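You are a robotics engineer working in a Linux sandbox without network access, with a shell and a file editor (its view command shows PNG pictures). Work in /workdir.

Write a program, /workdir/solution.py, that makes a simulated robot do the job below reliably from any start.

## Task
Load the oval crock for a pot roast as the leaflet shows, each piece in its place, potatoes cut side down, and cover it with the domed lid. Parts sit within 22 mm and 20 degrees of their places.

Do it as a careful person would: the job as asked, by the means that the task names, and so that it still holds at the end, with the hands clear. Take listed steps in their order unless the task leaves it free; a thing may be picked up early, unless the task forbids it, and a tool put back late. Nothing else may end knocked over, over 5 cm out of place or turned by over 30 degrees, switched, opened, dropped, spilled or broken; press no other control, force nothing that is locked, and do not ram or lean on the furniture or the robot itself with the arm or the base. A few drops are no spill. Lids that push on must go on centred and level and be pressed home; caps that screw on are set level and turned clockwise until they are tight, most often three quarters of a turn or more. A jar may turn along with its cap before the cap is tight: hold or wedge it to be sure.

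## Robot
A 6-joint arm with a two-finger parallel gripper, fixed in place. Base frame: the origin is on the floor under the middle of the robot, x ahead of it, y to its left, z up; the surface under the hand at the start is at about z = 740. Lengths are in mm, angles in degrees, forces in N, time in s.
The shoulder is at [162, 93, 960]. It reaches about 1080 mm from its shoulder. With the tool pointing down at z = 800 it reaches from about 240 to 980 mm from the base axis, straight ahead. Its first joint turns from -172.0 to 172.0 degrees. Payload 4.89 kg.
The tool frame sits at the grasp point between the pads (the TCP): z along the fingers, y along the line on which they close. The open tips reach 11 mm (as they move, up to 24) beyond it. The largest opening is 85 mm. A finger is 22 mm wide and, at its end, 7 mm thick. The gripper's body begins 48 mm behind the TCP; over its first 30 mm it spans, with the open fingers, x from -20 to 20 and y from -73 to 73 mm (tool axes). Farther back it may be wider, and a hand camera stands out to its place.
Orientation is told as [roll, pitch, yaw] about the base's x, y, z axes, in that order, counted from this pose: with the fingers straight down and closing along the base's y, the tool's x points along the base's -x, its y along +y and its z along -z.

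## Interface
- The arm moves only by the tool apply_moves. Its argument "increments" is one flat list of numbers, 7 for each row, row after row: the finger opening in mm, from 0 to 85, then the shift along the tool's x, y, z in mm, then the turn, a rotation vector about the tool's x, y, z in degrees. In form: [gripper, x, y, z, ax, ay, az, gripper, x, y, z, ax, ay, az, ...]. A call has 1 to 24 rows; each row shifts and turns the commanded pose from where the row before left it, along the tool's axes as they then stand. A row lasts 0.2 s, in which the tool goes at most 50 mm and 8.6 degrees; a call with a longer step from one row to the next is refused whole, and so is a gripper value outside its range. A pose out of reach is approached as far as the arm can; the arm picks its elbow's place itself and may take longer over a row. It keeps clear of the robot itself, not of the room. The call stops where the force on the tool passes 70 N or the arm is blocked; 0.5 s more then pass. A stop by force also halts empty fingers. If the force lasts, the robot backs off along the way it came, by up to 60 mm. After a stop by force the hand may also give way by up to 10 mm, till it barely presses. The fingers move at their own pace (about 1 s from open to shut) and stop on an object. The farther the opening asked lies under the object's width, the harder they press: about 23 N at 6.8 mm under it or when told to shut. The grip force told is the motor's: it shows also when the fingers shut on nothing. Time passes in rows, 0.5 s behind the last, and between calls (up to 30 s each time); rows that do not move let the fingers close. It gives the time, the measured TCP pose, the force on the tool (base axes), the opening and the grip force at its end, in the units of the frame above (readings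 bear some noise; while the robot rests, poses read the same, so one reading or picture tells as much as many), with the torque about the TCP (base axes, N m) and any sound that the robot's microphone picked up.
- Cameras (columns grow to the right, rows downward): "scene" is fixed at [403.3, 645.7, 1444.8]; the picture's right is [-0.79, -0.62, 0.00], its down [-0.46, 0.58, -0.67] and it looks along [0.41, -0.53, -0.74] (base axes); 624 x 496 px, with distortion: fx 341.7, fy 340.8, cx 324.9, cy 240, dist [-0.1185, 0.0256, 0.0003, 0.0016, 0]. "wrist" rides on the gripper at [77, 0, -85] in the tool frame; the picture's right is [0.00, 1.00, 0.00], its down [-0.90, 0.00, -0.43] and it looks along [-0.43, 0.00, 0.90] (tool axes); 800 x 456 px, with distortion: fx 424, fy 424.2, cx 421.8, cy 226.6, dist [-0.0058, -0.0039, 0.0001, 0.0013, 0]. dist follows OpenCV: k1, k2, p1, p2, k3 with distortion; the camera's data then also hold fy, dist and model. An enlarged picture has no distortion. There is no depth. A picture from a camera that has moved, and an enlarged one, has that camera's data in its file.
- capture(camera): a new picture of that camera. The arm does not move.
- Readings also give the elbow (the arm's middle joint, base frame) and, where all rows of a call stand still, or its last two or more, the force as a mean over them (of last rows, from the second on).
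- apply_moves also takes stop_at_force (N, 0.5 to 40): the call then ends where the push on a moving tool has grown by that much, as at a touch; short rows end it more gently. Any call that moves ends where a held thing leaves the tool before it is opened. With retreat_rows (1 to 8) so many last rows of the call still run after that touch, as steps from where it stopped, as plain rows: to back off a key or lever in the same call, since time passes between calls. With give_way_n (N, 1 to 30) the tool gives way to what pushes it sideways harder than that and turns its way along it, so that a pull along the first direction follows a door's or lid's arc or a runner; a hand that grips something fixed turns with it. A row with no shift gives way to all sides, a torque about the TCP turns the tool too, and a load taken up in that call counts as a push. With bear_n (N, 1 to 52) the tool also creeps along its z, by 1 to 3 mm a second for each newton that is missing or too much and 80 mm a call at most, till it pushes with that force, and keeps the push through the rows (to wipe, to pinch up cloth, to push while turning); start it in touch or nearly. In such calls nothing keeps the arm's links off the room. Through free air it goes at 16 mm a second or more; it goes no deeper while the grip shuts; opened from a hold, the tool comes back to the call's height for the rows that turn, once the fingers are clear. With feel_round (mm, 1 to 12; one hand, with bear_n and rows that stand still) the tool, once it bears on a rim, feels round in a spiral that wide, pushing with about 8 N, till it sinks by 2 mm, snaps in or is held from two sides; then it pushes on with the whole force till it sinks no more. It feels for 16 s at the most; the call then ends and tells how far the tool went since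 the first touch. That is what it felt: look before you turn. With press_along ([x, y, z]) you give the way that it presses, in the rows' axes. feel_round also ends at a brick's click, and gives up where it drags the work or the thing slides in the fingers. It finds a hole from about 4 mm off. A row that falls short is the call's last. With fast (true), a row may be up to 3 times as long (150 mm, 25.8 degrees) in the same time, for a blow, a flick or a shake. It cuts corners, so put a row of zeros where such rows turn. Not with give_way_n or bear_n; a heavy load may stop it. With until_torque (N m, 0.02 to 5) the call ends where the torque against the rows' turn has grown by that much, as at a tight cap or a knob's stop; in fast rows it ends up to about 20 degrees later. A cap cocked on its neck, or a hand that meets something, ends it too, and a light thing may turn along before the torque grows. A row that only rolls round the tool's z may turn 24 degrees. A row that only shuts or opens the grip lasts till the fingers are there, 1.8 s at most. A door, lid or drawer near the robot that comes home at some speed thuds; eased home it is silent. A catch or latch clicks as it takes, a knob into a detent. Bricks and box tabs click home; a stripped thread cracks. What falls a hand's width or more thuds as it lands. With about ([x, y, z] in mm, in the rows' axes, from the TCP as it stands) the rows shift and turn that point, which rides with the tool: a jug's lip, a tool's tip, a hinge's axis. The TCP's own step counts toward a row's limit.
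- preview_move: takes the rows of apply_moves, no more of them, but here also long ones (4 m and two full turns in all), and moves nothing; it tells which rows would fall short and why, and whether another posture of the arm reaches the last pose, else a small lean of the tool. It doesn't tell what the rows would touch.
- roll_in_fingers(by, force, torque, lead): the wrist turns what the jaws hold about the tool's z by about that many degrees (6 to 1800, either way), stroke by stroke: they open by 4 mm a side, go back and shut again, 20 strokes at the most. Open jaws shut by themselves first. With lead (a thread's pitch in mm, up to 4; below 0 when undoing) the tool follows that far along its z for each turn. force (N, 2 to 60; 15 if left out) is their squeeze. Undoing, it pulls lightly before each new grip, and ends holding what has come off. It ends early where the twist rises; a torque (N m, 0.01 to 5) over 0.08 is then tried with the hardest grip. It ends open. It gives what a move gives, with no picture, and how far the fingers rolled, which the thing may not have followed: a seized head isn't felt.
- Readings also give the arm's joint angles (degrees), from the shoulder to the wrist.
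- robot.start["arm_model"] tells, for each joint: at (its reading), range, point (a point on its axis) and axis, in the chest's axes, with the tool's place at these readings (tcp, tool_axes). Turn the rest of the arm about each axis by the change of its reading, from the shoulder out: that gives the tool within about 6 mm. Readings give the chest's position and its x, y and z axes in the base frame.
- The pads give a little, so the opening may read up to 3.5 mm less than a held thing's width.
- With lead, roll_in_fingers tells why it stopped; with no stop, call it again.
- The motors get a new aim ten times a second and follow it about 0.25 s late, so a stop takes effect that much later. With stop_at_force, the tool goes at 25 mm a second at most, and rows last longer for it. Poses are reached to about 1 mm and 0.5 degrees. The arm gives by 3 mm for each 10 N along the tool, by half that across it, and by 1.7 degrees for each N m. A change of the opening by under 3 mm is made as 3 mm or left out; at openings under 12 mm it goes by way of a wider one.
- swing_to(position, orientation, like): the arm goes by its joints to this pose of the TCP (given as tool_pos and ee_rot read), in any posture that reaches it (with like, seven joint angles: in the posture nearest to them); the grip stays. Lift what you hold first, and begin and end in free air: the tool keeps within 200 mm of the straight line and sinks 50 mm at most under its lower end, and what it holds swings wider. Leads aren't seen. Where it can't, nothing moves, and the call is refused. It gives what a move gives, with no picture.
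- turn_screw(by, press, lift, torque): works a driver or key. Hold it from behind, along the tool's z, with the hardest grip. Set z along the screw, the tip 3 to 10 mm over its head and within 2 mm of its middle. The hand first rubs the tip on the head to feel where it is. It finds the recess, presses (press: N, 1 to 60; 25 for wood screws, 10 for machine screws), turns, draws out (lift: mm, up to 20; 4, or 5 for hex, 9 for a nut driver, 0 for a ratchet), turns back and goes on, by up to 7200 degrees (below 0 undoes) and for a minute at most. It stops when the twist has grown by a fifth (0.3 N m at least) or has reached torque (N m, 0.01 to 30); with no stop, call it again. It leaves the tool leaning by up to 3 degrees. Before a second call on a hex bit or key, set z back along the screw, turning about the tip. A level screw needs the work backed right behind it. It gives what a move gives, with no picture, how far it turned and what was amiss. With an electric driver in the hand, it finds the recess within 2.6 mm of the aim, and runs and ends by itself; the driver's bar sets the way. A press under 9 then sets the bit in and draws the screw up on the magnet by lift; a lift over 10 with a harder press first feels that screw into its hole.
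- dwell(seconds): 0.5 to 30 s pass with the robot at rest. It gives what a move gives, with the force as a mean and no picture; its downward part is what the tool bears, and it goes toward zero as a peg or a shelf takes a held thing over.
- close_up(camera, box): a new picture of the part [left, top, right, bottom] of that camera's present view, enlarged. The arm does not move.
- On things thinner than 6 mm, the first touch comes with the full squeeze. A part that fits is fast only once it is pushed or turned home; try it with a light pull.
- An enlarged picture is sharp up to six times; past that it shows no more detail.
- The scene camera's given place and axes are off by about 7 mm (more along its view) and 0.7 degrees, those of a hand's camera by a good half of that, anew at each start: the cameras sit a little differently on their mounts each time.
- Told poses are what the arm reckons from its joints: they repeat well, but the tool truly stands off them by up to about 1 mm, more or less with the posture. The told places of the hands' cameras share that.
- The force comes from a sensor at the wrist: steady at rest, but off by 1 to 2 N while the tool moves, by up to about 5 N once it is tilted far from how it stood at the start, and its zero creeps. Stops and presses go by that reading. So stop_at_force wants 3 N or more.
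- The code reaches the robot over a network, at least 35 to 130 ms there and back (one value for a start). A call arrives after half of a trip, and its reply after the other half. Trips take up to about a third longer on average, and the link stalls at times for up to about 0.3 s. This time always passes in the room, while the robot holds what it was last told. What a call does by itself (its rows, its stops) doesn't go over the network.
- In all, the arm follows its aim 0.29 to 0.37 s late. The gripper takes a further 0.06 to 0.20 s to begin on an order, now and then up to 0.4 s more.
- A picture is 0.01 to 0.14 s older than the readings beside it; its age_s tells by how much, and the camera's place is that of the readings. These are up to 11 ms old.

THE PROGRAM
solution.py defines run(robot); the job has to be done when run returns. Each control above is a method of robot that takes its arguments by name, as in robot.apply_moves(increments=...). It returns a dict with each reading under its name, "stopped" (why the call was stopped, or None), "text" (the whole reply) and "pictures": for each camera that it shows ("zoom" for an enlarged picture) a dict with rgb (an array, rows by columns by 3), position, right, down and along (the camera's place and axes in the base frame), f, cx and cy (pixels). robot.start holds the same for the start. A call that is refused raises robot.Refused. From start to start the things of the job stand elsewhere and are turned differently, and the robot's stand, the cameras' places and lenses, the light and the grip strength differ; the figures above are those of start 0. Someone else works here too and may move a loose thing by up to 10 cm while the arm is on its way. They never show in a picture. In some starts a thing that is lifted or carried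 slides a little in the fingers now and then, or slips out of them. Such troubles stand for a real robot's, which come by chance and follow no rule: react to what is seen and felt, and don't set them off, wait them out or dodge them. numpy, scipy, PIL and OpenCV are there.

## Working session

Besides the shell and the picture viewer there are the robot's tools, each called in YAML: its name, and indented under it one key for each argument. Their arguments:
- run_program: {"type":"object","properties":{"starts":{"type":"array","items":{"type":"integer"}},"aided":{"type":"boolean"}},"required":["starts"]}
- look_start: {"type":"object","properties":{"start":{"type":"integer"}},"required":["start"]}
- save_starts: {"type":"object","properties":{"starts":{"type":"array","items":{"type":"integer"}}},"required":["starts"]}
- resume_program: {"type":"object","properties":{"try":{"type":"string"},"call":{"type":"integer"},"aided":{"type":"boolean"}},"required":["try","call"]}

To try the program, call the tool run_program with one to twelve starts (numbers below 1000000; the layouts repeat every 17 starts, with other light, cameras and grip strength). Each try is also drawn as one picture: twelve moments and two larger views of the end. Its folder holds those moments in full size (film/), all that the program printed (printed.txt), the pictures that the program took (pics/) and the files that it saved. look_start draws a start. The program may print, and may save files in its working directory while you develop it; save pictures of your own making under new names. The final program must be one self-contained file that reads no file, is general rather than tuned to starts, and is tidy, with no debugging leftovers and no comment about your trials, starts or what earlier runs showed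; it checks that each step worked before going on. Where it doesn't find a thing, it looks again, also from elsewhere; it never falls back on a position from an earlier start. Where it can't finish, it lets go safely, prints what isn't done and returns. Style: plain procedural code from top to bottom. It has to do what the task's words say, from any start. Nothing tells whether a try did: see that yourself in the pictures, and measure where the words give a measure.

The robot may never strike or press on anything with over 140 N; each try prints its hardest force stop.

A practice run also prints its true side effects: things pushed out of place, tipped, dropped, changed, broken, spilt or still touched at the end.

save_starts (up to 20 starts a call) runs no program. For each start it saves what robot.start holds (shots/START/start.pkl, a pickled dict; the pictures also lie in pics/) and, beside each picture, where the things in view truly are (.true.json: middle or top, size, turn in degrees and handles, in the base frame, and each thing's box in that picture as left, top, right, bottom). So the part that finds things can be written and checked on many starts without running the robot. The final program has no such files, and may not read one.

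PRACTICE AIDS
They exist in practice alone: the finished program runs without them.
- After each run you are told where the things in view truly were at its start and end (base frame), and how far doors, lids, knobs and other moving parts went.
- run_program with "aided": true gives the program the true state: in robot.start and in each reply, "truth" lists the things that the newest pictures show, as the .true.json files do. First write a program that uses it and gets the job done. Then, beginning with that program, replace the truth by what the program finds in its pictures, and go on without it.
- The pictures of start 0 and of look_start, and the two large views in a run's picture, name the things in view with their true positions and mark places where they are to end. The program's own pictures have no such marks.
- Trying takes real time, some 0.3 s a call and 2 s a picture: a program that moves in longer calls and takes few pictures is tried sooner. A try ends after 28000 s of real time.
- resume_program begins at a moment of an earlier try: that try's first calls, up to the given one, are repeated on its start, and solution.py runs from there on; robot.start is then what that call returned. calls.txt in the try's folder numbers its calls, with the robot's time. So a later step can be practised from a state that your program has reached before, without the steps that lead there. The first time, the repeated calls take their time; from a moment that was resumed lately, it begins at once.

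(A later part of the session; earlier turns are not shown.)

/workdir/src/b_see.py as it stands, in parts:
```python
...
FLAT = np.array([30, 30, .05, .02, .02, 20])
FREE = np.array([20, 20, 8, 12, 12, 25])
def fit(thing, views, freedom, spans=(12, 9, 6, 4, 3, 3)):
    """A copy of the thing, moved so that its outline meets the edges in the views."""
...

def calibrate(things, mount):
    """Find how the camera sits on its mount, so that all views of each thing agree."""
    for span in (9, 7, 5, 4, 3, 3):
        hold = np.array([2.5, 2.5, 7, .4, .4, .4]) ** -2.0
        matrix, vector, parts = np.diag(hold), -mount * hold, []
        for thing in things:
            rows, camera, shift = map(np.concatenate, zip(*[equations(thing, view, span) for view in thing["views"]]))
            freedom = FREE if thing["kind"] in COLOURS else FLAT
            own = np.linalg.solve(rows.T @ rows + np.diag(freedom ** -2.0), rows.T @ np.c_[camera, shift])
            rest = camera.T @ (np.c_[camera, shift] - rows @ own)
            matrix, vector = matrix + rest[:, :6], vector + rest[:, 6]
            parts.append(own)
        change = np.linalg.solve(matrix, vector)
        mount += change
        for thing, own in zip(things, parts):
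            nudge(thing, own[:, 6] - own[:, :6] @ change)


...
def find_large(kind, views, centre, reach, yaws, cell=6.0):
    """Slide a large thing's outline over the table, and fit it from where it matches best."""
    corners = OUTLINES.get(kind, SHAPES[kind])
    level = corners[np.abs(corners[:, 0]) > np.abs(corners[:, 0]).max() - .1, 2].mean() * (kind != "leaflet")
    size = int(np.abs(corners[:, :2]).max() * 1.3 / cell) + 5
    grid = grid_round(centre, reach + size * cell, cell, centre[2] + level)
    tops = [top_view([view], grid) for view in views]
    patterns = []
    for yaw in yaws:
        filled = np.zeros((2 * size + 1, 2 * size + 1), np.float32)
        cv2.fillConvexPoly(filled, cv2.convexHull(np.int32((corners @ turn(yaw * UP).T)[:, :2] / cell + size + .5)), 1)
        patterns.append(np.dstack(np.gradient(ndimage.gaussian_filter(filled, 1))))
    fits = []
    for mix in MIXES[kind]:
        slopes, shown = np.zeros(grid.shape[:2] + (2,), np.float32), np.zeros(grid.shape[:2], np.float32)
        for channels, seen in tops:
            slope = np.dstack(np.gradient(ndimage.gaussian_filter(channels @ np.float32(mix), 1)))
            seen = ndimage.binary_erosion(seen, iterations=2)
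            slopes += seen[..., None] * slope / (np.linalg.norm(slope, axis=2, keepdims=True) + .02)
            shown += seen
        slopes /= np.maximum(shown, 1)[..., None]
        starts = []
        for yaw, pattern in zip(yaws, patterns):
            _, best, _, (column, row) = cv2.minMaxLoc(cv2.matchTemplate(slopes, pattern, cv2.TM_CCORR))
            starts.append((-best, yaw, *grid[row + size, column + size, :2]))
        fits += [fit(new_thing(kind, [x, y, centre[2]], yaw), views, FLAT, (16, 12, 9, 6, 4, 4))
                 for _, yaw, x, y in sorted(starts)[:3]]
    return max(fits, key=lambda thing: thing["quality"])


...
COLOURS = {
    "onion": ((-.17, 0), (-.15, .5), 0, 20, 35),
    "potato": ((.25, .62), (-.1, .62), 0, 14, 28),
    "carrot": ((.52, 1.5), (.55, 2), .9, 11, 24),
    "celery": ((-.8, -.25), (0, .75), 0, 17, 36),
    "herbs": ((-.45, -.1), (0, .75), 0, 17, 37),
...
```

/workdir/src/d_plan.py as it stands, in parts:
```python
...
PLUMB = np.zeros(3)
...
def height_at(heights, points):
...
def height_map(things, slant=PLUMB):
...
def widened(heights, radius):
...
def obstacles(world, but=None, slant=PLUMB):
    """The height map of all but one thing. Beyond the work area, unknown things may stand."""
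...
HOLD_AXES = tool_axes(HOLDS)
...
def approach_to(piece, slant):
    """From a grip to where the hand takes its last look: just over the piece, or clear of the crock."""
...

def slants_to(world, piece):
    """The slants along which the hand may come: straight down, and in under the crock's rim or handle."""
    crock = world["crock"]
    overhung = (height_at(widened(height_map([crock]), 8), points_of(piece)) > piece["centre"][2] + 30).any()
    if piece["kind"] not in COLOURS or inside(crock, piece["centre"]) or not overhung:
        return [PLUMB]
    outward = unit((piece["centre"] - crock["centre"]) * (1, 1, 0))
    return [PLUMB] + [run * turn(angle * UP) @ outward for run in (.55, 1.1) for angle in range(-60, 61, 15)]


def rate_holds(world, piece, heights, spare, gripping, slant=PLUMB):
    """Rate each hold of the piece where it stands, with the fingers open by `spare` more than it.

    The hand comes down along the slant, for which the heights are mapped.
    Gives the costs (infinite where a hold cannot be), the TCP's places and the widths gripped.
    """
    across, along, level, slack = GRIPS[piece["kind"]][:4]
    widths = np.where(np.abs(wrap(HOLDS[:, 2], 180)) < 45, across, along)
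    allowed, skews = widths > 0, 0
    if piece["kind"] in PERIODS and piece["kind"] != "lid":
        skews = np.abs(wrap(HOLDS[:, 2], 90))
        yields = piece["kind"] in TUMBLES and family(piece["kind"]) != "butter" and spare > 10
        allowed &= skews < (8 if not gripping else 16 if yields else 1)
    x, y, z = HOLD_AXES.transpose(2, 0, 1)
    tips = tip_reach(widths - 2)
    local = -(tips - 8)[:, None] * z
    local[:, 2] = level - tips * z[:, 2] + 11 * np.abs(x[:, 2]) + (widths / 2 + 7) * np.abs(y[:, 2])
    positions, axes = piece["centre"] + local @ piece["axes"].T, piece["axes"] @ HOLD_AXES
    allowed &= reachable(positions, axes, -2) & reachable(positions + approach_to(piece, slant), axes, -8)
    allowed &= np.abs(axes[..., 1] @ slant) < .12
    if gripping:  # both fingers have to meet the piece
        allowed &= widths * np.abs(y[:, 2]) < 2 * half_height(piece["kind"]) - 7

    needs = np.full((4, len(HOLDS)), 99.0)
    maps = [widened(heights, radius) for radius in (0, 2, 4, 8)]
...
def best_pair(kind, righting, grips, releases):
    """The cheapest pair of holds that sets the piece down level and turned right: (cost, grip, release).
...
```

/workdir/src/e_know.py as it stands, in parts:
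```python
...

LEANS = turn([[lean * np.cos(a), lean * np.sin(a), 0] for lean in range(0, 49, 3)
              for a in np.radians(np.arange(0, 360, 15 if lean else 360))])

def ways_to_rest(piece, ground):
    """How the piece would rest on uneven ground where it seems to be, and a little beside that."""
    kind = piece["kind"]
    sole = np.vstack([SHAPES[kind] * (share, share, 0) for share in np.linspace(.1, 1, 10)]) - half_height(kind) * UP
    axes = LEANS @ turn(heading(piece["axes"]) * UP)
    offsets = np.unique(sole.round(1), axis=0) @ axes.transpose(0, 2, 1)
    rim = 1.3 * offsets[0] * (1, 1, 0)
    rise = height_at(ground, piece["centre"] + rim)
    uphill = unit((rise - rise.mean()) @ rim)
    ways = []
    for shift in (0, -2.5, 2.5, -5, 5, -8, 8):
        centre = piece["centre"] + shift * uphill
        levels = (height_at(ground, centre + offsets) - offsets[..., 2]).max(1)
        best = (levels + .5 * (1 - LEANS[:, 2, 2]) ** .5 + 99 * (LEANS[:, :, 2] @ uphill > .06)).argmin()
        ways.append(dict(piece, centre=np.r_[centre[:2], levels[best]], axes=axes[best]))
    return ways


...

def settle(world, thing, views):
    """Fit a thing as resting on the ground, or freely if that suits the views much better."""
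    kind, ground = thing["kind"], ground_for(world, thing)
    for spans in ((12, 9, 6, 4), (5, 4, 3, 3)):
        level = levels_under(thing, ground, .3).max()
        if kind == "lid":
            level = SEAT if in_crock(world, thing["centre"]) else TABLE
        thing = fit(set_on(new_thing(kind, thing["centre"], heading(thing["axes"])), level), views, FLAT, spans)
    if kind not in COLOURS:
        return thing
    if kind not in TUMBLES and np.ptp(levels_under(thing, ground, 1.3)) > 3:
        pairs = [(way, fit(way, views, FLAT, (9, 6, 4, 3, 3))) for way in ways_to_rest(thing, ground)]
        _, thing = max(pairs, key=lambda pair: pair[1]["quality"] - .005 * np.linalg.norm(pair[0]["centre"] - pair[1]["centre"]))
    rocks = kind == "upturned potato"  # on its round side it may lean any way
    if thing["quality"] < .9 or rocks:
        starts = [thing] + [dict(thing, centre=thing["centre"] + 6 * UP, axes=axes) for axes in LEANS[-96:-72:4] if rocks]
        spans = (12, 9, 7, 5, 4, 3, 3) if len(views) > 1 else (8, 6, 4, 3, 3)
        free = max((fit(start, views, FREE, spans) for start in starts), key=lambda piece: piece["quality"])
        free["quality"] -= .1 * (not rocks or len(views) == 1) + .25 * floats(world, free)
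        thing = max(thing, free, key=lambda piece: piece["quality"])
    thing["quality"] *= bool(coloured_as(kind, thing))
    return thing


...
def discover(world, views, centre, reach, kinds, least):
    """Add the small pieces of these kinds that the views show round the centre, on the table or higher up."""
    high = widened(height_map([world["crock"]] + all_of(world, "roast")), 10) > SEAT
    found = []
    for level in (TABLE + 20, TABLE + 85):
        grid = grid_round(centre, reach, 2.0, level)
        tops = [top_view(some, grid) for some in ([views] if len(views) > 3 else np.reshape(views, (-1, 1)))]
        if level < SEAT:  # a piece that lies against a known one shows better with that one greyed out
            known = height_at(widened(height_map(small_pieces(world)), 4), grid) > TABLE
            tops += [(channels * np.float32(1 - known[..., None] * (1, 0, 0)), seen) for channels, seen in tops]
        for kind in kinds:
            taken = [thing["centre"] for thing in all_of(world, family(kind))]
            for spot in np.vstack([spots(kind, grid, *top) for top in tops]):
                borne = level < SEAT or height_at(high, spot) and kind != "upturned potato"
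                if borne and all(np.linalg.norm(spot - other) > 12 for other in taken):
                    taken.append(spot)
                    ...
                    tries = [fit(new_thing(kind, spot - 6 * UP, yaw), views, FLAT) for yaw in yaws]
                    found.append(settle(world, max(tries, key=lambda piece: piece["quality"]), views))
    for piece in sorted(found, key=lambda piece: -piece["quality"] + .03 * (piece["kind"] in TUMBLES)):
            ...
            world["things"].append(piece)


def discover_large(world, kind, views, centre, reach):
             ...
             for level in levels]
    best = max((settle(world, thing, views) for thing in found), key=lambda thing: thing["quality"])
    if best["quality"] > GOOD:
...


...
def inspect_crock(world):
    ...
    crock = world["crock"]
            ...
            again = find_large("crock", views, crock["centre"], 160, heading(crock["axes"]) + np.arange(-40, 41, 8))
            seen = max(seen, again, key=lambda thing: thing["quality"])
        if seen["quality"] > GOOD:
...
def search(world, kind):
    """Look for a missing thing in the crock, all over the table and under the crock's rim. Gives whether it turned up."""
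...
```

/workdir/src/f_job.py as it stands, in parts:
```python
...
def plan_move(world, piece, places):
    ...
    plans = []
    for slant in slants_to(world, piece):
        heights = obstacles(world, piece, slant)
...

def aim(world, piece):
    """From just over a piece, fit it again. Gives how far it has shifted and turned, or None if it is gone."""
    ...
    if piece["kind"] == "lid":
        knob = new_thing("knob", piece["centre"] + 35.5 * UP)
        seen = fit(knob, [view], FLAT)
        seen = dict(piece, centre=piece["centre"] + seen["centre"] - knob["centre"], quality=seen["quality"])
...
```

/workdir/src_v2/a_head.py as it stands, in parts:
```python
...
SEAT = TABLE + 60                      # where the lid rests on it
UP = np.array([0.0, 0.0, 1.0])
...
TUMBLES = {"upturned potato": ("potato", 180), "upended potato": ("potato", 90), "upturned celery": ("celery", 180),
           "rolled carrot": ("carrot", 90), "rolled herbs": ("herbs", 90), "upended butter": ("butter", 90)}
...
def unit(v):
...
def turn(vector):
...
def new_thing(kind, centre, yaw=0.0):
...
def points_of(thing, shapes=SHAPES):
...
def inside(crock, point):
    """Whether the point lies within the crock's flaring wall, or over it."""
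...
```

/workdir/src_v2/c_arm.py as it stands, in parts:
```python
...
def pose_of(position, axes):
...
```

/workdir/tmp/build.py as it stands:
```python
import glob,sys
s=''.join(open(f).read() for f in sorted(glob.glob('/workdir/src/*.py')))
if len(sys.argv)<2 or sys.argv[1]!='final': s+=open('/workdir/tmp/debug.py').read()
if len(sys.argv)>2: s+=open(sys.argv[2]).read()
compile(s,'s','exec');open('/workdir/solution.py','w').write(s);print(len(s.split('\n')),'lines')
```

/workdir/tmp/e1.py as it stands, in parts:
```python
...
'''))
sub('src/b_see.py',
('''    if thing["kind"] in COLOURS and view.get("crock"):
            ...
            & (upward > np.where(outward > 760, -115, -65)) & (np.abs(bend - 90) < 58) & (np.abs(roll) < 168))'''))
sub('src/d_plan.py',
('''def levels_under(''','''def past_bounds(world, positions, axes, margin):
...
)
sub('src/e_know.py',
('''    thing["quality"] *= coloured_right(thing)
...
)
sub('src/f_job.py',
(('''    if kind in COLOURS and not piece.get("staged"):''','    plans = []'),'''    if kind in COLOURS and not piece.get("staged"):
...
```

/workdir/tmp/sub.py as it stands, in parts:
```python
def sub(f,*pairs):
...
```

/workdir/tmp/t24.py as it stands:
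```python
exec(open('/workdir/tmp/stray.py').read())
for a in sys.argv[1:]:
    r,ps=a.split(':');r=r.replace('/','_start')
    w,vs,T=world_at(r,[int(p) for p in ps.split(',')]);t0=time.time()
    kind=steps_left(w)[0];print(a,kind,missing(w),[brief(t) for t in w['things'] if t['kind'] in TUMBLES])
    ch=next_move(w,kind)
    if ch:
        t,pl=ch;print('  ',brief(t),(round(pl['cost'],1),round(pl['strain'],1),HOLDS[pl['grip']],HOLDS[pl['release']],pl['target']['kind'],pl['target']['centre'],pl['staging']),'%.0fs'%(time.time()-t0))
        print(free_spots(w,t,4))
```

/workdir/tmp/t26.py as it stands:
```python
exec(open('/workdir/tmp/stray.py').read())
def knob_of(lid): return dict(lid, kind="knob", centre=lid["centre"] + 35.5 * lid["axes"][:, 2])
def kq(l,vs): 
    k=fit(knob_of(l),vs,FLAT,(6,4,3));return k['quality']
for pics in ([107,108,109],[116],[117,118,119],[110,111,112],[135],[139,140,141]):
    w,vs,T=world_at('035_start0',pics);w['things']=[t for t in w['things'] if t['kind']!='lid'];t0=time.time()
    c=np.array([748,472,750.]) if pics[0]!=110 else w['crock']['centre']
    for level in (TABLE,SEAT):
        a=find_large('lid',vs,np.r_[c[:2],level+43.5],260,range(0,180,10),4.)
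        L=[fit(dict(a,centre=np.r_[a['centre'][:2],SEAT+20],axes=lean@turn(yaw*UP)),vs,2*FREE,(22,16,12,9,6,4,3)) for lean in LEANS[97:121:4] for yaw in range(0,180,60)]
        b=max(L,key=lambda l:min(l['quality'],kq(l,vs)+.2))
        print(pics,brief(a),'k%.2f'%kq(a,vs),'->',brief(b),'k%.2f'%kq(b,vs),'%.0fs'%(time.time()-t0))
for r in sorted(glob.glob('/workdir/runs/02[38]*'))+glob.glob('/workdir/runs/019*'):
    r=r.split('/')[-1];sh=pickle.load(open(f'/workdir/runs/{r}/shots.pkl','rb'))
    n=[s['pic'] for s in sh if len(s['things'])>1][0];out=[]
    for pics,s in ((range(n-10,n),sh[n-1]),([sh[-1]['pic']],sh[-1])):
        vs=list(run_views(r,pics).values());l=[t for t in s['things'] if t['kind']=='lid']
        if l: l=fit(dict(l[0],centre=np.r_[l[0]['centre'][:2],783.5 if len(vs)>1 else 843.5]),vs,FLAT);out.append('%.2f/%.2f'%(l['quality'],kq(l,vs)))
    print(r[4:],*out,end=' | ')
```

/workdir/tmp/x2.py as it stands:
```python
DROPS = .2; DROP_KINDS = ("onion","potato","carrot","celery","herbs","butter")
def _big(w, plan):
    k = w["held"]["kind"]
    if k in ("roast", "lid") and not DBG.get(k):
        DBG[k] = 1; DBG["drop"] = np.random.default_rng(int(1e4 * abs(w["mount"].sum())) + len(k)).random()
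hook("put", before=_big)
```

```bash
cd /workdir; python3 - <<'EOF'
import sys; sys.path.insert(0,'/workdir/tmp')
from sub import sub
sub('src/e_know.py',
('''def settle(world, thing, views):''','''def knob_of(lid):
    return dict(lid, kind="knob", centre=lid["centre"] + 35.5 * lid["axes"][:, 2])


def settle_lid(lid, views):
    """The lid as it lies flat, or as it leans on the crock. Its rim looks like the crock's, so its knob has to show."""
    lids = [lid]
    if lid["quality"] < .9:
        starts = [dict(lid, centre=np.r_[lid["centre"][:2], SEAT + 20], axes=lean @ turn(yaw * UP))
                  for lean in leans([15], 60) for yaw in (0, 60, 120)]
        lids += [fit(start, views, 2 * FREE, (22, 16, 12, 9, 6, 4, 3)) for start in starts]
    for lid in lids:
        lid["quality"] = min(lid["quality"], fit(knob_of(lid), views, FLAT, (6, 4, 3))["quality"] + .35)
    return best_of(lids)


def settle(world, thing, views):'''),
('''    if kind not in COLOURS:
        return thing
    if kind not in TUMBLES and''','''    if kind not in COLOURS:
        return settle_lid(thing, views) if kind == "lid" else thing
    if kind not in TUMBLES and'''),
(('''LEANS = turn(''','''def ways_to_rest'''),'''def leans(angles, spacing):
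    """Turns that lean a thing by each of the angles, toward all sides."""
    return turn([[angle * np.cos(side), angle * np.sin(side), 0] for angle in angles
                 for side in np.radians(np.arange(0, 360, spacing if angle else 360))])


LEANS = leans(range(0, 49, 3), 15)


'''),
('''for axes in LEANS[-96:-72:4] if rocks]''','''for axes in leans([39], 60) if rocks]'''),
('''free = max((fit(start, views, FREE, spans) for start in starts), key=lambda piece: piece["quality"])''','''free = best_of([fit(start, views, FREE, spans) for start in starts])'''),
('''thing = max(thing, free, key=lambda piece: piece["quality"])''','''thing = best_of([thing, free])'''),
('''max(tries, key=lambda piece: piece["quality"])''','''best_of(tries)'''),
('''max((settle(world, thing, views) for thing in found), key=lambda thing: thing["quality"])''','''best_of([settle(world, thing, views) for thing in found])'''),
('''max(seen, again, key=lambda thing: thing["quality"])''','''best_of([seen, again])'''),
)
sub('src/b_see.py',
('''def calibrate(things, mount):''','''def best_of(things):
    return max(things, key=lambda thing: thing["quality"])


def calibrate(things, mount):'''),
('''max(fits, key=lambda thing: thing["quality"])''','best_of(fits)'))
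sub('src/f_job.py',
('''        knob = new_thing("knob", piece["centre"] + 35.5 * UP)
''','''        knob = knob_of(piece)
'''),
(('''    for slant in slants_to(world, piece):''','''def aim('''),'''    for slant, aside in approaches_to(world, piece):
        heights = obstacles(world, piece, slant)
        for spare, extra in ((16, 0), (8, 4)):
            costs, positions, widths = rate_holds(world, piece, heights, spare, True, slant, aside)
            costs += extra + 3 * np.linalg.norm(slant) + .5 * abs(aside)
            for target, release_costs, staging in targets:
                cost, grip, release = best_pair(kind, target["kind"] != kind, costs, release_costs)
                if np.isfinite(cost) and (staging or not aside):
                    plans.append({"cost": cost, "strain": costs[grip], "release": release, "grip": grip,
                                  "pose": pose_of(positions[grip], piece["axes"] @ HOLD_AXES[grip]),
                                  "approach": approach_to(piece, slant), "width": widths[grip], "spare": spare,
                                  "target": target, "staging": staging})
    return min(plans, key=lambda plan: plan["cost"], default=None)


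'''))
sub('src/d_plan.py',
(('''def slants_to(world, piece):''','''    across, along, level, slack'''),'''def approaches_to(world, piece):
    """The ways in which the hand may come, as (slant, how far the pads stand aside from the piece's middle).

    It comes straight down, off the middle in the crowded crock, and at a slant under the crock's rim or handle.
    """
    crock, plain = world["crock"], [(PLUMB, 0)]
    if piece["kind"] not in COLOURS:
        return plain
    if inside(crock, piece["centre"]):
        return plain + [(PLUMB, -7), (PLUMB, 7)]
    if (height_at(widened(height_map([crock]), 8), points_of(piece)) < piece["centre"][2] + 30).all():
        return plain
    outward = unit((piece["centre"] - crock["centre"]) * (1, 1, 0))
    return plain + [(run * turn(angle * UP) @ outward, 0) for run in (.55, 1.1) for angle in range(-60, 61, 15)]


def rate_holds(world, piece, heights, spare, gripping, slant=PLUMB, aside=0):
    """Rate each hold of the piece where it stands, with the fingers open by `spare` more than it.

    The hand comes down along the slant, for which the heights are mapped.
    Gives the costs (infinite where a hold cannot be), the TCP's places and the widths gripped.
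    """
'''),
('''    local = -(tips - 8)[:, None] * z
''','''    local = -(tips - 8)[:, None] * z + aside * np.cross(y, UP)
'''))
EOF
python3 tmp/t24.py 035/27:79,83,87,96,103,166 035/27:103 035/27:166 035/27:83 032/0:136 032/0:156 2>&1 | grep -v "^\[array"
```

```text
035/27:79,83,87,96,103,166 potato [] ['upended butter[804.4 302.6 760. ] y-14 t0 q0.90']
   upended butter[804.4 302.6 760. ] y-14 t0 q0.90 (np.float64(27.3), np.float64(10.4), array([  0., -20.,  90.]), array([  0. ,  70. , 277.5]), 'butter', array([698., -34., 787.]), True) 1s
035/27:103 celery [] ['upended butter[806.4 299.  760. ] y2 t0 q0.97']
   upended butter[806.4 299.  760. ] y2 t0 q0.97 (np.float64(33.2), np.float64(15.7), array([  0., -10.,  90.]), array([  0. ,  75. , 352.5]), 'butter', array([624., -18., 787.]), True) 3s
035/27:166 potato [] ['upended butter[804.4 302.6 760. ] y-14 t0 q0.90']
   upended butter[804.4 302.6 760. ] y-14 t0 q0.90 (np.float64(27.3), np.float64(10.4), array([  0., -20.,  90.]), array([  0. ,  70. , 277.5]), 'butter', array([698., -34., 787.]), True) 1s
035/27:83 butter [] []
   celery[818.8 279.3 754. ] y-0 t0 q0.93 (np.float64(26.1), np.float64(10.6), array([ 8., 15., 90.]), array([  8.,  15., 270.]), 'celery', array([690., 208., 748.]), True) 2s
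032/0:136 butter [] []
   butter[728.7 198.5 760.6] y41 t15 q0.86 (np.float64(33.6), np.float64(17.5), array([-15., -15., 180.]), array([-15., -15.,   0.]), 'butter', array([658., 112., 747.]), True) 2s
032/0:156 butter [] []
   celery[780.9 195.6 754. ] y176 t0 q0.91 (np.float64(28.6), np.float64(12.8), array([  8.,  20., 270.]), array([  8.,  20., 270.]), 'celery', array([660., 110., 748.]), True) 2s
```

```bash
cd /workdir; sed -i 's/if k in ("roast", "lid")/if k in ("lid",)/; s/^DROPS = .2;/DROPS = .25;/' tmp/x2.py; python3 tmp/build.py dev tmp/x2.py
```

```text
1618 lines
```

run_program:
  starts: [0,8,27,4,13]
  aided: true

```text
start 0: the program ran to its end; ended at 1081 s after 449 calls; force stops 0; side effects: none; picture: runs/036_start0/film.png
truly, at the start (base frame, mm): oval crock middle [777.0, 312.0, 776.0], turned -93.0 degrees; tied roast middle [534.0, 322.0, 779.0], turned -85.0 degrees; domed lid middle [711.0, 714.0, 783.0], turned -84.0 degrees; onion slice middle [859.0, -8.0, 758.0], turned -100.0 degrees; onion slice middle [695.0, 18.0, 758.0], turned -95.0 degrees; onion slice middle [1015.0, -30.0, 748.0], turned -99.0 degrees; potato half middle [629.0, -278.0, 751.0], turned -153.0 degrees; potato half middle [509.0, 130.0, 751.0], turned 77.0 degrees; potato half middle [769.0, -80.0, 761.0], turned 97.0 degrees; potato half middle [535.0, -252.0, 761.0], turned -146.0 degrees; potato half middle [692.0, -207.0, 761.0], turned 17.0 degrees; potato half middle [626.0, -68.0, 761.0], turned -89.0 degrees; carrot slice middle [468.0, -107.0, 750.0], turned 24.0 degrees; carrot slice middle [488.0, -188.0, 750.0], turned -67.0 degrees; carrot slice middle [866.0, -213.0, 760.0], turned 173.0 degrees; carrot slice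 middle [700.0, -64.0, 760.0], turned -91.0 degrees
truly, at the end (base frame, mm): oval crock middle [777.0, 313.0, 776.0], turned -93.0 degrees; tied roast middle [776.0, 311.0, 791.0], turned -94.0 degrees; domed lid middle [778.0, 313.0, 843.0], turned -179.0 degrees; onion slice middle [773.0, 252.0, 754.0], turned -79.0 degrees; onion slice middle [777.0, 314.0, 754.0], turned -58.0 degrees; onion slice middle [780.0, 375.0, 754.0], turned -68.0 degrees; potato half middle [841.0, 397.0, 757.0], turned -34.0 degrees; potato half middle [722.0, 402.0, 757.0], turned 35.0 degrees; potato half middle [856.0, 307.0, 757.0], turned 124.0 degrees; potato half middle [830.0, 223.0, 757.0], turned -143.0 degrees; potato half middle [696.0, 317.0, 757.0], turned 58.0 degrees; potato half middle [713.0, 230.0, 757.0], turned -131.0 degrees; carrot slice middle [701.0, 365.0, 756.0], turned 9.0 degrees; carrot slice middle [695.0, 271.0, 756.0], turned -80.0 degrees; carrot slice middle [858.0, 353.0, 756.0], turned -117.0 degrees; carrot slice middle [854.0, 263.0, 756.0], turned -130.0 degrees
The crock is loaded and covered.
t=1080 cpu=167 calls=449 {'MOVE': 29, 'staging': 2, 'pick False': 1, 'PUT FAILED': 6, 'TRAVEL FAILED': 6}

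start 8: the program ran to its end; ended at 2149 s after 1019 calls; force stops 0; side effects: none; picture: runs/036_start8/film.png
truly, at the start (base frame, mm): oval crock middle [591.0, 5.0, 776.0], turned -89.0 degrees; tied roast middle [335.0, -8.0, 779.0], turned -87.0 degrees; domed lid middle [511.0, 391.0, 783.0], turned -91.0 degrees; onion slice middle [659.0, -308.0, 758.0], turned -100.0 degrees; onion slice middle [859.0, -384.0, 748.0], turned 100.0 degrees; onion slice middle [666.0, -545.0, 758.0], turned 94.0 degrees; potato half middle [493.0, -303.0, 761.0], turned -89.0 degrees; potato half middle [298.0, -432.0, 758.0], turned -41.0 degrees; potato half middle [390.0, -212.0, 751.0], turned -10.0 degrees; potato half middle [584.0, -304.0, 761.0], turned 155.0 degrees; potato half middle [292.0, -181.0, 751.0], turned -68.0 degrees; potato half middle [426.0, -368.0, 761.0], turned -89.0 degrees; carrot slice middle [282.0, -360.0, 750.0], turned 83.0 degrees; carrot slice middle [314.0, -580.0, 750.0], turned 27.0 degrees; carrot slice middle [740.0, -311.0, 750.0], turned -153.0 degrees; carrot slice middle [500.0, -364.0, 760.0], turned -91.0 degrees
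truly, at the end (base frame, mm): oval crock middle [591.0, 5.0, 776.0], turned -89.0 degrees; tied roast middle [591.0, 3.0, 791.0], turned -88.0 degrees; domed lid middle [565.0, 172.0, 831.0], turned -138.0 degrees; onion slice middle [594.0, -59.0, 754.0], turned -11.0 degrees; potato half middle [509.0, 3.0, 757.0], turned -51.0 degrees; potato half middle [529.0, 90.0, 757.0], turned -14.0 degrees; potato half middle [647.0, 92.0, 757.0], turned 84.0 degrees; potato half middle [670.0, 6.0, 757.0], turned -174.0 degrees; potato half middle [532.0, -83.0, 757.0], turned 61.0 degrees; potato half middle [650.0, -81.0, 757.0], turned -50.0 degrees; carrot slice middle [512.0, -42.0, 756.0], turned 175.0 degrees; carrot slice middle [670.0, -37.0, 756.0], turned 61.0 degrees; carrot slice middle [667.0, 53.0, 756.0], turned -133.0 degrees; carrot slice middle [511.0, 49.0, 756.0], turned -17.0 degrees; celery piece middle [592.0, -114.0, 754.0], turned -85.0 degrees; celery piece middle [589.0, 122.0, 754.0], turned -89.0 degrees
Not done: lid
t=2149 cpu=391 calls=1019 {'MOVE': 55, 'staging': 16, 'pick False': 22, 'PUT FAILED': 9, 'TRAVEL FAILED': 8, 'LOST': 4, 'SEARCH': 7, 'left the tool': 3}

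start 27: the program ran to its end; ended at 1654 s after 592 calls; force stops 0; side effects: none; picture: runs/036_start27/film.png
truly, at the start (base frame, mm): oval crock middle [817.0, 397.0, 776.0], turned -87.0 degrees; tied roast middle [572.0, 413.0, 779.0], turned -86.0 degrees; domed lid middle [754.0, 783.0, 783.0], turned -86.0 degrees; onion slice middle [909.0, 92.0, 758.0], turned -100.0 degrees; onion slice middle [688.0, -44.0, 758.0], turned -105.0 degrees; onion slice middle [1091.0, -13.0, 748.0], turned 110.0 degrees; potato half middle [611.0, 71.0, 761.0], turned 82.0 degrees; potato half middle [798.0, 95.0, 761.0], turned -159.0 degrees; potato half middle [544.0, -156.0, 757.0], turned -94.0 degrees; potato half middle [507.0, 2.0, 751.0], turned 144.0 degrees; potato half middle [540.0, 197.0, 751.0], turned 9.0 degrees; potato half middle [676.0, 32.0, 761.0], turned -89.0 degrees; carrot slice middle [612.0, -148.0, 760.0], turned -74.0 degrees; carrot slice middle [998.0, -107.0, 750.0], turned -1.0 degrees; carrot slice middle [673.0, 113.0, 760.0], turned 39.0 degrees; carrot slice middle [750.0, 36.0, 760.0], turned -91.0 degrees
truly, at the end (base frame, mm): oval crock middle [817.0, 397.0, 776.0], turned -87.0 degrees; tied roast middle [819.0, 395.0, 791.0], turned -87.0 degrees; domed lid middle [816.0, 414.0, 850.0], turned -174.0 degrees; onion slice middle [821.0, 336.0, 754.0], turned -80.0 degrees; potato half middle [871.0, 306.0, 757.0], turned 58.0 degrees; potato half middle [737.0, 392.0, 757.0], turned 154.0 degrees; potato half middle [898.0, 400.0, 757.0], turned -93.0 degrees; potato half middle [871.0, 483.0, 757.0], turned 126.0 degrees; potato half middle [754.0, 482.0, 757.0], turned -31.0 degrees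; potato half middle [762.0, 305.0, 757.0], turned 4.0 degrees; carrot slice middle [892.0, 446.0, 756.0], turned 3.0 degrees; carrot slice middle [902.0, 354.0, 756.0], turned 154.0 degrees; carrot slice middle [737.0, 439.0, 756.0], turned 61.0 degrees; carrot slice middle [740.0, 349.0, 756.0], turned -96.0 degrees; celery piece middle [814.0, 510.0, 754.0], turned 93.0 degrees; celery piece middle [821.0, 283.0, 754.0], turned -95.0 degrees
Not done: potato, lid
t=1654 cpu=456 calls=592 {'MOVE': 38, 'staging': 12, 'pick False': 12, 'PUT FAILED': 7, 'TRAVEL FAILED': 7, 'LOST': 5, 'SEARCH': 1, 'left the tool': 1}

start 4: the program ran to its end; ended at 1221 s after 526 calls; force stops 0; side effects: none; picture: runs/036_start4/film.png
truly, at the start (base frame, mm): oval crock middle [742.0, 359.0, 776.0], turned -91.0 degrees; tied roast middle [488.0, 333.0, 779.0], turned -96.0 degrees; domed lid middle [640.0, 736.0, 783.0], turned -88.0 degrees; onion slice middle [809.0, 42.0, 758.0], turned -100.0 degrees; onion slice middle [753.0, -252.0, 748.0], turned 51.0 degrees; onion slice middle [981.0, -218.0, 748.0], turned -55.0 degrees; potato half middle [481.0, 10.0, 761.0], turned 95.0 degrees; potato half middle [582.0, 66.0, 761.0], turned -85.0 degrees; potato half middle [650.0, -259.0, 751.0], turned -59.0 degrees; potato half middle [715.0, -99.0, 761.0], turned -160.0 degrees; potato half middle [488.0, 195.0, 761.0], turned 124.0 degrees; potato half middle [576.0, -18.0, 761.0], turned -89.0 degrees; carrot slice middle [987.0, 51.0, 750.0], turned -32.0 degrees; carrot slice middle [475.0, -196.0, 760.0], turned 105.0 degrees; carrot slice middle [583.0, -234.0, 750.0], turned -175.0 degrees; carrot slice middle [650.0, -14.0, 760.0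], turned -91.0 degrees
truly, at the end (base frame, mm): oval crock middle [742.0, 359.0, 776.0], turned -91.0 degrees; tied roast middle [742.0, 358.0, 791.0], turned -90.0 degrees; domed lid middle [745.0, 360.0, 843.0], turned 178.0 degrees; onion slice middle [745.0, 358.0, 754.0], turned 147.0 degrees; onion slice middle [743.0, 420.0, 754.0], turned -14.0 degrees; potato half middle [684.0, 446.0, 757.0], turned 73.0 degrees; potato half middle [663.0, 360.0, 757.0], turned -122.0 degrees; potato half middle [802.0, 444.0, 757.0], turned 50.0 degrees; potato half middle [821.0, 358.0, 757.0], turned -124.0 degrees; potato half middle [799.0, 271.0, 757.0], turned 75.0 degrees; potato half middle [682.0, 274.0, 757.0], turned -32.0 degrees; carrot slice middle [818.0, 311.0, 756.0], turned -57.0 degrees; carrot slice middle [662.0, 314.0, 756.0], turned -168.0 degrees; carrot slice middle [665.0, 406.0, 756.0], turned 75.0 degrees; carrot slice middle [820.0, 403.0, 756.0], turned -98.0 degrees; celery piece middle [741.0, 241.0, 754.0], turned 89.0 degrees
The crock is loaded and covered.
t=1220 cpu=213 calls=526 {'MOVE': 32, 'staging': 4, 'pick False': 1, 'PUT FAILED': 7, 'TRAVEL FAILED': 7, 'LOST': 2, 'SEARCH': 1}

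start 13: the program ran to its end; ended at 2053 s after 820 calls; force stops 0; side effects: none; picture: runs/036_start13/film.png
truly, at the start (base frame, mm): oval crock middle [823.0, 399.0, 776.0], turned -88.0 degrees; tied roast middle [590.0, 402.0, 779.0], turned -85.0 degrees; domed lid middle [734.0, 813.0, 783.0], turned -81.0 degrees; onion slice middle [909.0, 92.0, 758.0], turned -100.0 degrees; onion slice middle [906.0, -5.0, 758.0], turned -92.0 degrees; onion slice middle [946.0, -89.0, 758.0], turned 39.0 degrees; potato half middle [506.0, -97.0, 751.0], turned 59.0 degrees; potato half middle [522.0, 155.0, 751.0], turned -117.0 degrees; potato half middle [853.0, -166.0, 758.0], turned 55.0 degrees; potato half middle [675.0, -60.0, 761.0], turned -139.0 degrees; potato half middle [606.0, 69.0, 761.0], turned 112.0 degrees; potato half middle [676.0, 32.0, 761.0], turned -89.0 degrees; carrot slice middle [842.0, 3.0, 760.0], turned -97.0 degrees; carrot slice middle [658.0, -193.0, 750.0], turned 171.0 degrees; carrot slice middle [800.0, 63.0, 760.0], turned -160.0 degrees; carrot slice middle [750.0, 36.0, 760.0], turned -91.0 degrees
truly, at the end (base frame, mm): oval crock middle [823.0, 399.0, 776.0], turned -89.0 degrees; tied roast middle [825.0, 398.0, 791.0], turned -88.0 degrees; domed lid middle [826.0, 398.0, 843.0], turned -179.0 degrees; onion slice middle [829.0, 338.0, 754.0], turned -83.0 degrees; potato half middle [880.0, 486.0, 757.0], turned 69.0 degrees; potato half middle [761.0, 483.0, 757.0], turned -143.0 degrees; potato half middle [903.0, 401.0, 757.0], turned 107.0 degrees; potato half middle [742.0, 399.0, 757.0], turned -99.0 degrees; potato half middle [885.0, 313.0, 757.0], turned 80.0 degrees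; potato half middle [768.0, 309.0, 757.0], turned -37.0 degrees; carrot slice middle [903.0, 355.0, 756.0], turned -64.0 degrees; carrot slice middle [902.0, 445.0, 756.0], turned -171.0 degrees; carrot slice middle [744.0, 442.0, 756.0], turned -139.0 degrees; carrot slice middle [745.0, 349.0, 756.0], turned -35.0 degrees; celery piece middle [826.0, 283.0, 754.0], turned 91.0 degrees; celery piece middle [820.0, 513.0, 754.0], turned 92.0 degrees
The crock is loaded and covered.
t=2053 cpu=362 calls=820 {'MOVE': 49, 'staging': 16, 'pick False': 13, 'PUT FAILED': 8, 'TRAVEL FAILED': 6, 'left the tool': 4}
```

```bash
cd /workdir; for s in 8 27 0 4 13; do echo "== $s"; python3 tmp/moves.py 036_start$s 0 90 | cut -c1-165 | awk '/ lid\[/{f=1} f' | head -9; done
```

```text
== 8
49 835 lid[509 391 785] y-1 t0 q1.00 -> [590 5 843] c0 [0 0 30] [0 0 210] | p170 tt0 DROP SEARCH LOST SEARCH
50 913 lid[564 173 833] y133 t20 q0.75 -> [590 4 843] c0 [0 0 255] [0 0 255] | p205 GONE tt18 NOPICK SEARCH LOST
51 943 lid[563 173 832] y-46 t19 q0.75 -> [590 4 843] c0 [0 0 67] [0 0 247] | p220 GONE tt18 NOPICK SEARCH
52 967 lid[563 171 831] y135 t18 q0.84 -> [590 4 843] c0 [0 0 247] [0 0 247] | p232 GONE tt18 NOPICK SEARCH
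53 991 lid[564 171 831] y135 t18 q0.84 -> [590 4 843] c0 [0 0 255] [0 0 255] | p244 GONE tt18 NOPICK SEARCH
54 1005 lid[563 173 830] y-48 t20 q0.70 -> [590 4 843] c0 [0 0 67] [0 0 247] | p251 GONE tt18 NOPICK SEARCH LOST
== 27
27 436 lid[756 783 783] y4 t0 q0.97 -> [818 395 843] c3 [0 -40 60] [0 -40 240] | p86 tt0 DROP LOST LOST LOST LOST SEARCH
28 456 UT potato[601 629 757] y-30 t55 q0.81 -> [622 86 791] c22 [0 -75 180] [0 75 352] S | p93 GONE tt0 NOPICK
29 464 UT potato[380 834 757] y-2 t64 q0.85 -> [550 210 781] c21 [0 -75 75] [0 75 345] S | p97 GONE tt0 NOPICK
30 472 UT potato[630 645 758] y-21 t39 q0.87 -> [548 208 781] c21 [0 -75 37] [0 75 345] S | p101 GONE tt0 NOPICK LOST
31 487 UT potato[638 582 756] y32 t60 q0.75 -> [548 208 781] c22 [0 -75 165] [0 75 345] S | p108 GONE tt0 NOPICK
32 495 UT potato[846 323 832] y13 t32 q0.87 -> [570 212 781] c39 [-8 -55 300] [0 75 345] S | p112 GONE tt0 NOPICK
33 510 UT potato[714 491 830] y20 t57 q0.75 -> [550 208 781] c30 [0 -60 150] [0 75 345] S | p119 tt0 >36.0(0 >31.7(0 NOPICK
34 526 UT potato[840 315 835] y-1 t29 q0.82 -> [570 212 781] c28 [0 -55 52] [0 75 345] S | p123 GONE tt0 NOPICK
35 536 UT potato[821 240 813] y-1 t41 q0.83 -> [570 212 781] c24 [0 -50 270] [0 75 345] S | p127 tt0 >35.5(0 >32.3(0 NOPICK
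== 0
27 421 lid[710 714 786] y6 t0 q1.00 -> [777 311 843] c1 [0 -15 67] [0 -15 247] | p84 tt0 DROP
28 435 lid[717 671 783] y-3 t0 q0.99 -> [777 311 843] c1 [0 -10 90] [0 -10 270] | p88 tt0
== 4
30 480 lid[638 734 786] y2 t0 q1.00 -> [742 358 843] c1 [0 -10 97] [0 -10 277] | p99 tt0 DROP SEARCH
31 511 lid[695 571 829] y-37 t17 q0.86 -> [742 358 843] c0 [0 -5 105] [0 -5 285] | p112 tt17
== 13
45 748 lid[733 813 785] y9 t0 q0.99 -> [823 399 843] c3 [0 -40 45] [0 -40 225] | p152 tt0 DROP
46 762 lid[792 569 831] y-45 t19 q0.86 -> [822 398 843] c1 [0 -20 105] [0 -20 285] | p156 tt18 NOPUT
47 783 lid[789 566 834] y-44 t0 q0.00 -> [822 398 843] c0 [0 -5 82] [0 -5 262] | p160 tt18 NOPUT
48 806 lid[794 572 829] y-40 t18 q0.94 -> [822 398 843] c1 [0 -20 60] [0 -20 240] | p164 tt18
```

```bash
cd /workdir; grep -h "FOUND up" runs/03[1256]*/log.txt | grep potato | python3 -c "
import sys,re,numpy as np
T=[];F=[]
for l in sys.stdin:
    m=re.search(r'(up\w+) potato\[(.*?)\] y\S+ t(\d+) q([\d.]+) err\[(.*?)\].*tt(\d+)',l)
    if not m: continue
    e=np.array(m[5].split(),float);p=np.array(m[2].split(),float)
    (T if np.linalg.norm(e)<15 and int(m[6])>50 else F).append('%s z%.0f t%s q%s'%(m[1][2],p[2],m[3],m[4]))
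print('TRUE',sorted(T,key=lambda s:s[-4:]));print('FALSE',sorted(F,key=lambda s:s[-4:]))
"; grep -A14 "DROP lid" runs/036_start27/log.txt | cut -c1-150;  python3 tmp/moves.py 036_start8 0 49 | cut -c1-150 | grep -v "| p[0-9]* \(tt0\)\?$" | cut -c1-140
```

```text
TRUE ['t z758 t17 q0.87', 't z760 t18 q0.93', 't z752 t10 q0.97', 't z752 t9 q0.98', 't z752 t10 q0.98', 't z751 t3 q0.99', 't z751 t3 q0.99', 't z750 t10 q0.99', 't z752 t10 q0.99', 't z751 t3 q0.99', 't z751 t3 q0.99', 't z752 t5 q0.99', 't z752 t5 q0.99', 't z753 t20 q0.99', 't z752 t5 q0.99', 't z751 t6 q0.99', 't z752 t28 q0.99', 't z752 t19 q0.99', 't z761 t17 q0.99', 't z762 t5 q0.99', 't z761 t13 q0.99', 't z751 t3 q1.00', 't z751 t3 q1.00', 't z751 t3 q1.00', 't z751 t3 q1.00', 't z751 t3 q1.00', 't z751 t3 q1.00', 't z751 t3 q1.00', 't z751 t3 q1.00', 't z751 t3 q1.00', 't z751 t3 q1.00', 't z751 t3 q1.00', 't z751 t4 q1.00', 't z751 t4 q1.00', 't z751 t3 q1.00', 't z751 t3 q1.00', 't z751 t3 q1.00', 't z751 t3 q1.00', 't z751 t3 q1.00', 't z751 t3 q1.00', 't z751 t4 q1.00', 't z757 t13 q1.00', 't z751 t3 q1.00', 't z751 t3 q1.00', 't z752 t3 q1.00', 't z751 t3 q1.00', 't z751 t3 q1.00', 't z751 t3 q1.00', 't z751 t3 q1.00', 't z751 t3 q1.00', 't z751 t3 q1.00', 't z751 t3 q1.00', 't z751 t3 q1.00', 't z751 t3 q1.00', 't z758 t19 q1.00', 't z752 t20 q1.00', 't z751 t17 q1.00', 't z757 t1 q1.00', 't z758 t21 q1.00', 't z757 t9 q1.00', 't z752 t0 q1.00', 't z751 t3 q1.00', 't z751 t3 q1.00', 't z751 t3 q1.00', 't z751 t3 q1.00', 't z751 t3 q1.00', 't z751 t3 q1.00', 't z752 t4 q1.00', 't z752 t4 q1.00', 't z751 t4 q1.00', 't z752 t4 q1.00', 't z751 t4 q1.00', 't z751 t4 q1.00', 't z752 t4 q1.00', 't z751 t4 q1.00', 't z751 t3 q1.00', 't z751 t3 q1.00', 't z751 t3 q1.00', 't z751 t3 q1.00', 't z751 t3 q1.00',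 't z751 t3 q1.00', 't z751 t3 q1.00', 't z751 t3 q1.00', 't z757 t16 q1.00', 't z752 t38 q1.00', 't z752 t20 q1.00']
FALSE ['e z767 t0 q0.61', 't z755 t38 q0.64', 't z755 t39 q0.64', 't z755 t39 q0.65', 't z762 t37 q0.66', 't z751 t6 q0.68', 't z763 t35 q0.68', 't z761 t35 q0.72', 't z765 t46 q0.75', 't z757 t60 q0.75', 't z830 t57 q0.75', 't z827 t57 q0.75', 'e z771 t0 q0.75', 't z819 t55 q0.76', 'e z825 t0 q0.76', 't z758 t55 q0.81', 't z836 t29 q0.82', 't z827 t34 q0.83', 't z813 t41 q0.83', 't z756 t35 q0.84', 't z757 t64 q0.85', 't z758 t39 q0.87', 't z832 t32 q0.87', 't z794 t42 q0.90', 't z758 t37 q0.91', 't z834 t46 q0.92']
[443 1138]    DROP lid row 16 of 18 [809.3 400.  923.5]
[443 1138]   TRAVEL FAILED [811.  400.3 923.    0.3 -40.  -27.5] [809.3 400.  919.4  -0.  -40.  -27.3]
[443 1138]   PUT FAILED gap 49.3
[450 1152]   LOST potato[873.4 304.6 757.5] y-9 t0 q0.99 err[ 2.4 -1.4  0.5] ty58.0 tt0 sz
[450 1152]   LOST potato[754.6 480.2 757.5] y-56 t0 q0.95 err[ 0.6 -1.8  0.5] ty-31.0 tt0 sz
[450 1152]   LOST potato[900.2 399.1 757.5] y3 t0 q0.99 err[ 2.2 -0.9  0.5] ty-93.0 tt0 sz
[450 1152]   LOST potato[872.1 482.9 757.5] y34 t0 q0.98 err[ 1.1 -0.1  0.5] ty126.0 tt0 sz
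[450 1152]   FOUND lid[815.1 416.2 843.5] y99 t0 q0.66 err[-0.9  2.2 -6.5] ty-174.0 tt4 sz
[450 1152]   inspected pic 89 lid[815.1 416.2 843.5] y99 t0 q0.66 err[-0.9  2.2 -6.5] ty-174.0 tt4 sz crock q0.91 err[ 1.6 -1.2  0.2] ty
[450 1152] SEARCH potato
[456 1175]   FOUND upturned potato[601.3 629.3 757.6] y-30 t55 q0.81 err[-152.7  147.3    0.6] ty-31.0 tt0 sz
[456 1175]   inspected pic 92 upturned potato[601.3 629.3 757.6] y-30 t55 q0.81 err[-152.7  147.3    0.6] ty-31.0 tt0 sz crock q0.89 err[ 1.7 -1.2  0.
[456 1175] MOVE upturned potato[601.3 629.3 757.6] y-30 t55 q0.81 -> [622.   86.  791.5] cost 22.2 [  0. -75. 180.] [  0.   75.  352.5] staging 
[458 1195]   aim pic 93 None q0.81 err[-152.7  147.3    0.6] ty-31.0 tt0 sz
[458 1195]   pick False gap 57.3 F [-0.7 -1.3  0.3]
0 26 onion[856 -384 748] y6 t0 q0.97 -> [590 4 754] c0 [0 0 322] [0 0 255] | p14 tt0 DROP
2 54 onion[784 -277 748] y1 t0 q0.99 -> [591 -57 754] c0 [0 0 7] [0 0 217] | p20 tt0 DROP
3 68 onion[785 -277 748] y-8 t0 q0.99 -> [591 -57 754] c0 [0 0 22] [0 0 217] | p24 tt0 DROP
4 81 onion[612 -75 754] y-4 t0 q0.95 -> [591 -57 754] c0 [0 0 337] [0 0 217] | p28 tt180
9 151 potato[425 -368 761] y-1 t0 q0.99 -> [650 -81 757] c0 [0 0 300] [0 0 232] | p38 tt0 DROP
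11 179 potato[297 -432 758] y-4 t18 q0.99 -> [529 89 757] c0 [0 5 307] [0 5 240] | p44 tt20
17 265 carrot[280 -360 750] y-1 t0 q0.95 -> [511 -42 756] c10 [0 20 345] [8 20 255] | p56 tt0 DROP
21 320 herbs[654 -378 757] y31 t0 q0.89 -> [589 3 827] c0 [0 0 0] [0 0 180] | p66  DROP
22 333 herbs[592 -29 826] y3 t3 q0.93 -> [589 3 827] c0 [0 0 0] [0 0 180] | p70  DROP
23 349 butter[499 -440 756] y7 t0 q0.98 -> [588 48 825] c0 [0 0 270] [0 0 270] | p74  DROP
24 366 butter[546 -108 763] y42 t48 q0.82 -> [589 -41 825] c14 [8 -45 0] [8 -45 270] | p78  >22.8(0 >22.8(0 NOPICK
25 407 potato[530 -82 757] y133 t0 q0.87 -> [468 -190 751] c37 [-8 -5 225] [-8 -5 7] S | p82 tt0 touch[537 -82 790] NOPICK
26 418 potato[530 -83 757] y-6 t0 q0.93 -> [468 -190 751] c44 [-15 15 52] [-15 15 262] S | p86 tt0 touch[527 -82 787] >37.7(5 >34.8(6 NOPICK
27 435 butter[546 -108 760] y56 t24 q0.80 -> [588 48 825] c32 [-15 -15 180] [-15 -15 270] | p90  >23.3(0 >22.1(0 NOPICK
28 476 butter[547 -107 761] y51 t48 q0.84 -> [589 -41 825] c28 [15 -25 0] [15 -25 270] | p94  >22.8(0 >22.8(0 NOPICK
29 517 potato[527 -81 757] y2 t0 q0.86 -> [468 -190 751] c49 [-8 -5 352] [-8 -5 7] S | p98 tt0 touch[534 -80 790] NOPICK
30 528 butter[546 -106 762] y48 t48 q0.84 -> [589 -41 825] c36 [15 -25 0] [15 -25 270] | p102  LOST
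31 545 potato[526 -80 758] y4 t3 q0.87 -> [468 -190 751] c47 [15 -20 67] [15 -20 307] S | p106 tt0 >35.3(0 >32.4(0 NOPICK
32 560 potato[519 -78 760] y6 t9 q0.87 -> [468 -190 751] c31 [15 15 37] [15 15 307] S | p110 tt0 >35.5(0 >31.9(0 NOPICK
33 575 potato[519 -77 761] y6 t9 q0.88 -> [468 -190 751] c35 [15 15 15] [15 15 307] S | p114 tt0 >35.5(0 >33.1(0 NOPICK
34 590 potato[520 -79 762] y-1 t3 q0.91 -> [468 -190 751] c41 [8 5 45] [8 5 315] S | p118 tt0 >36.0(1 >32.9(2 NOPICK
35 606 carrot[509 -36 756] y33 t0 q0.92 -> [468 -190 750] c31 [-8 20 15] [-8 20 285] S | p122 tt0 touch[512 -31 788] >25.2(0 >21.1(0 NOPICK
37 640 potato[517 -75 759] y-4 t3 q0.89 -> [530 -84 757] c18 [-15 0 30] [-15 -5 292] | p130 tt0 >35.5(1 >35.3(10 NOPICK
38 656 potato[520 -80 757] y2 t0 q0.98 -> [710 -194 751] c36 [-15 10 22] [-15 10 337] S | p134 tt0 >36.0(0 >31.9(3 NOPICK
39 671 potato[523 -83 758] y0 t3 q0.98 -> [710 -194 751] c41 [-8 10 52] [-8 10 337] S | p138 tt0 >35.3(0 >32.4(0 NOPICK
40 686 potato[524 -85 760] y6 t6 q0.96 -> [710 -194 751] c51 [-15 15 45] [-15 15 337] S | p142 tt0 >35.5(1 >32.4(0 NOPICK
41 701 celery[604 -110 754] y4 t0 q0.87 -> [710 -194 748] c35 [8 15 90] [8 15 270] S | p146  >45.1(0 >42.5(0 NOPICK
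42 716 celery[597 -111 754] y5 t0 q0.90 -> [710 -194 748] c35 [-8 -10 270] [-8 -10 270] S | p150  >45.6(0 >40.8(0 NOPICK
```

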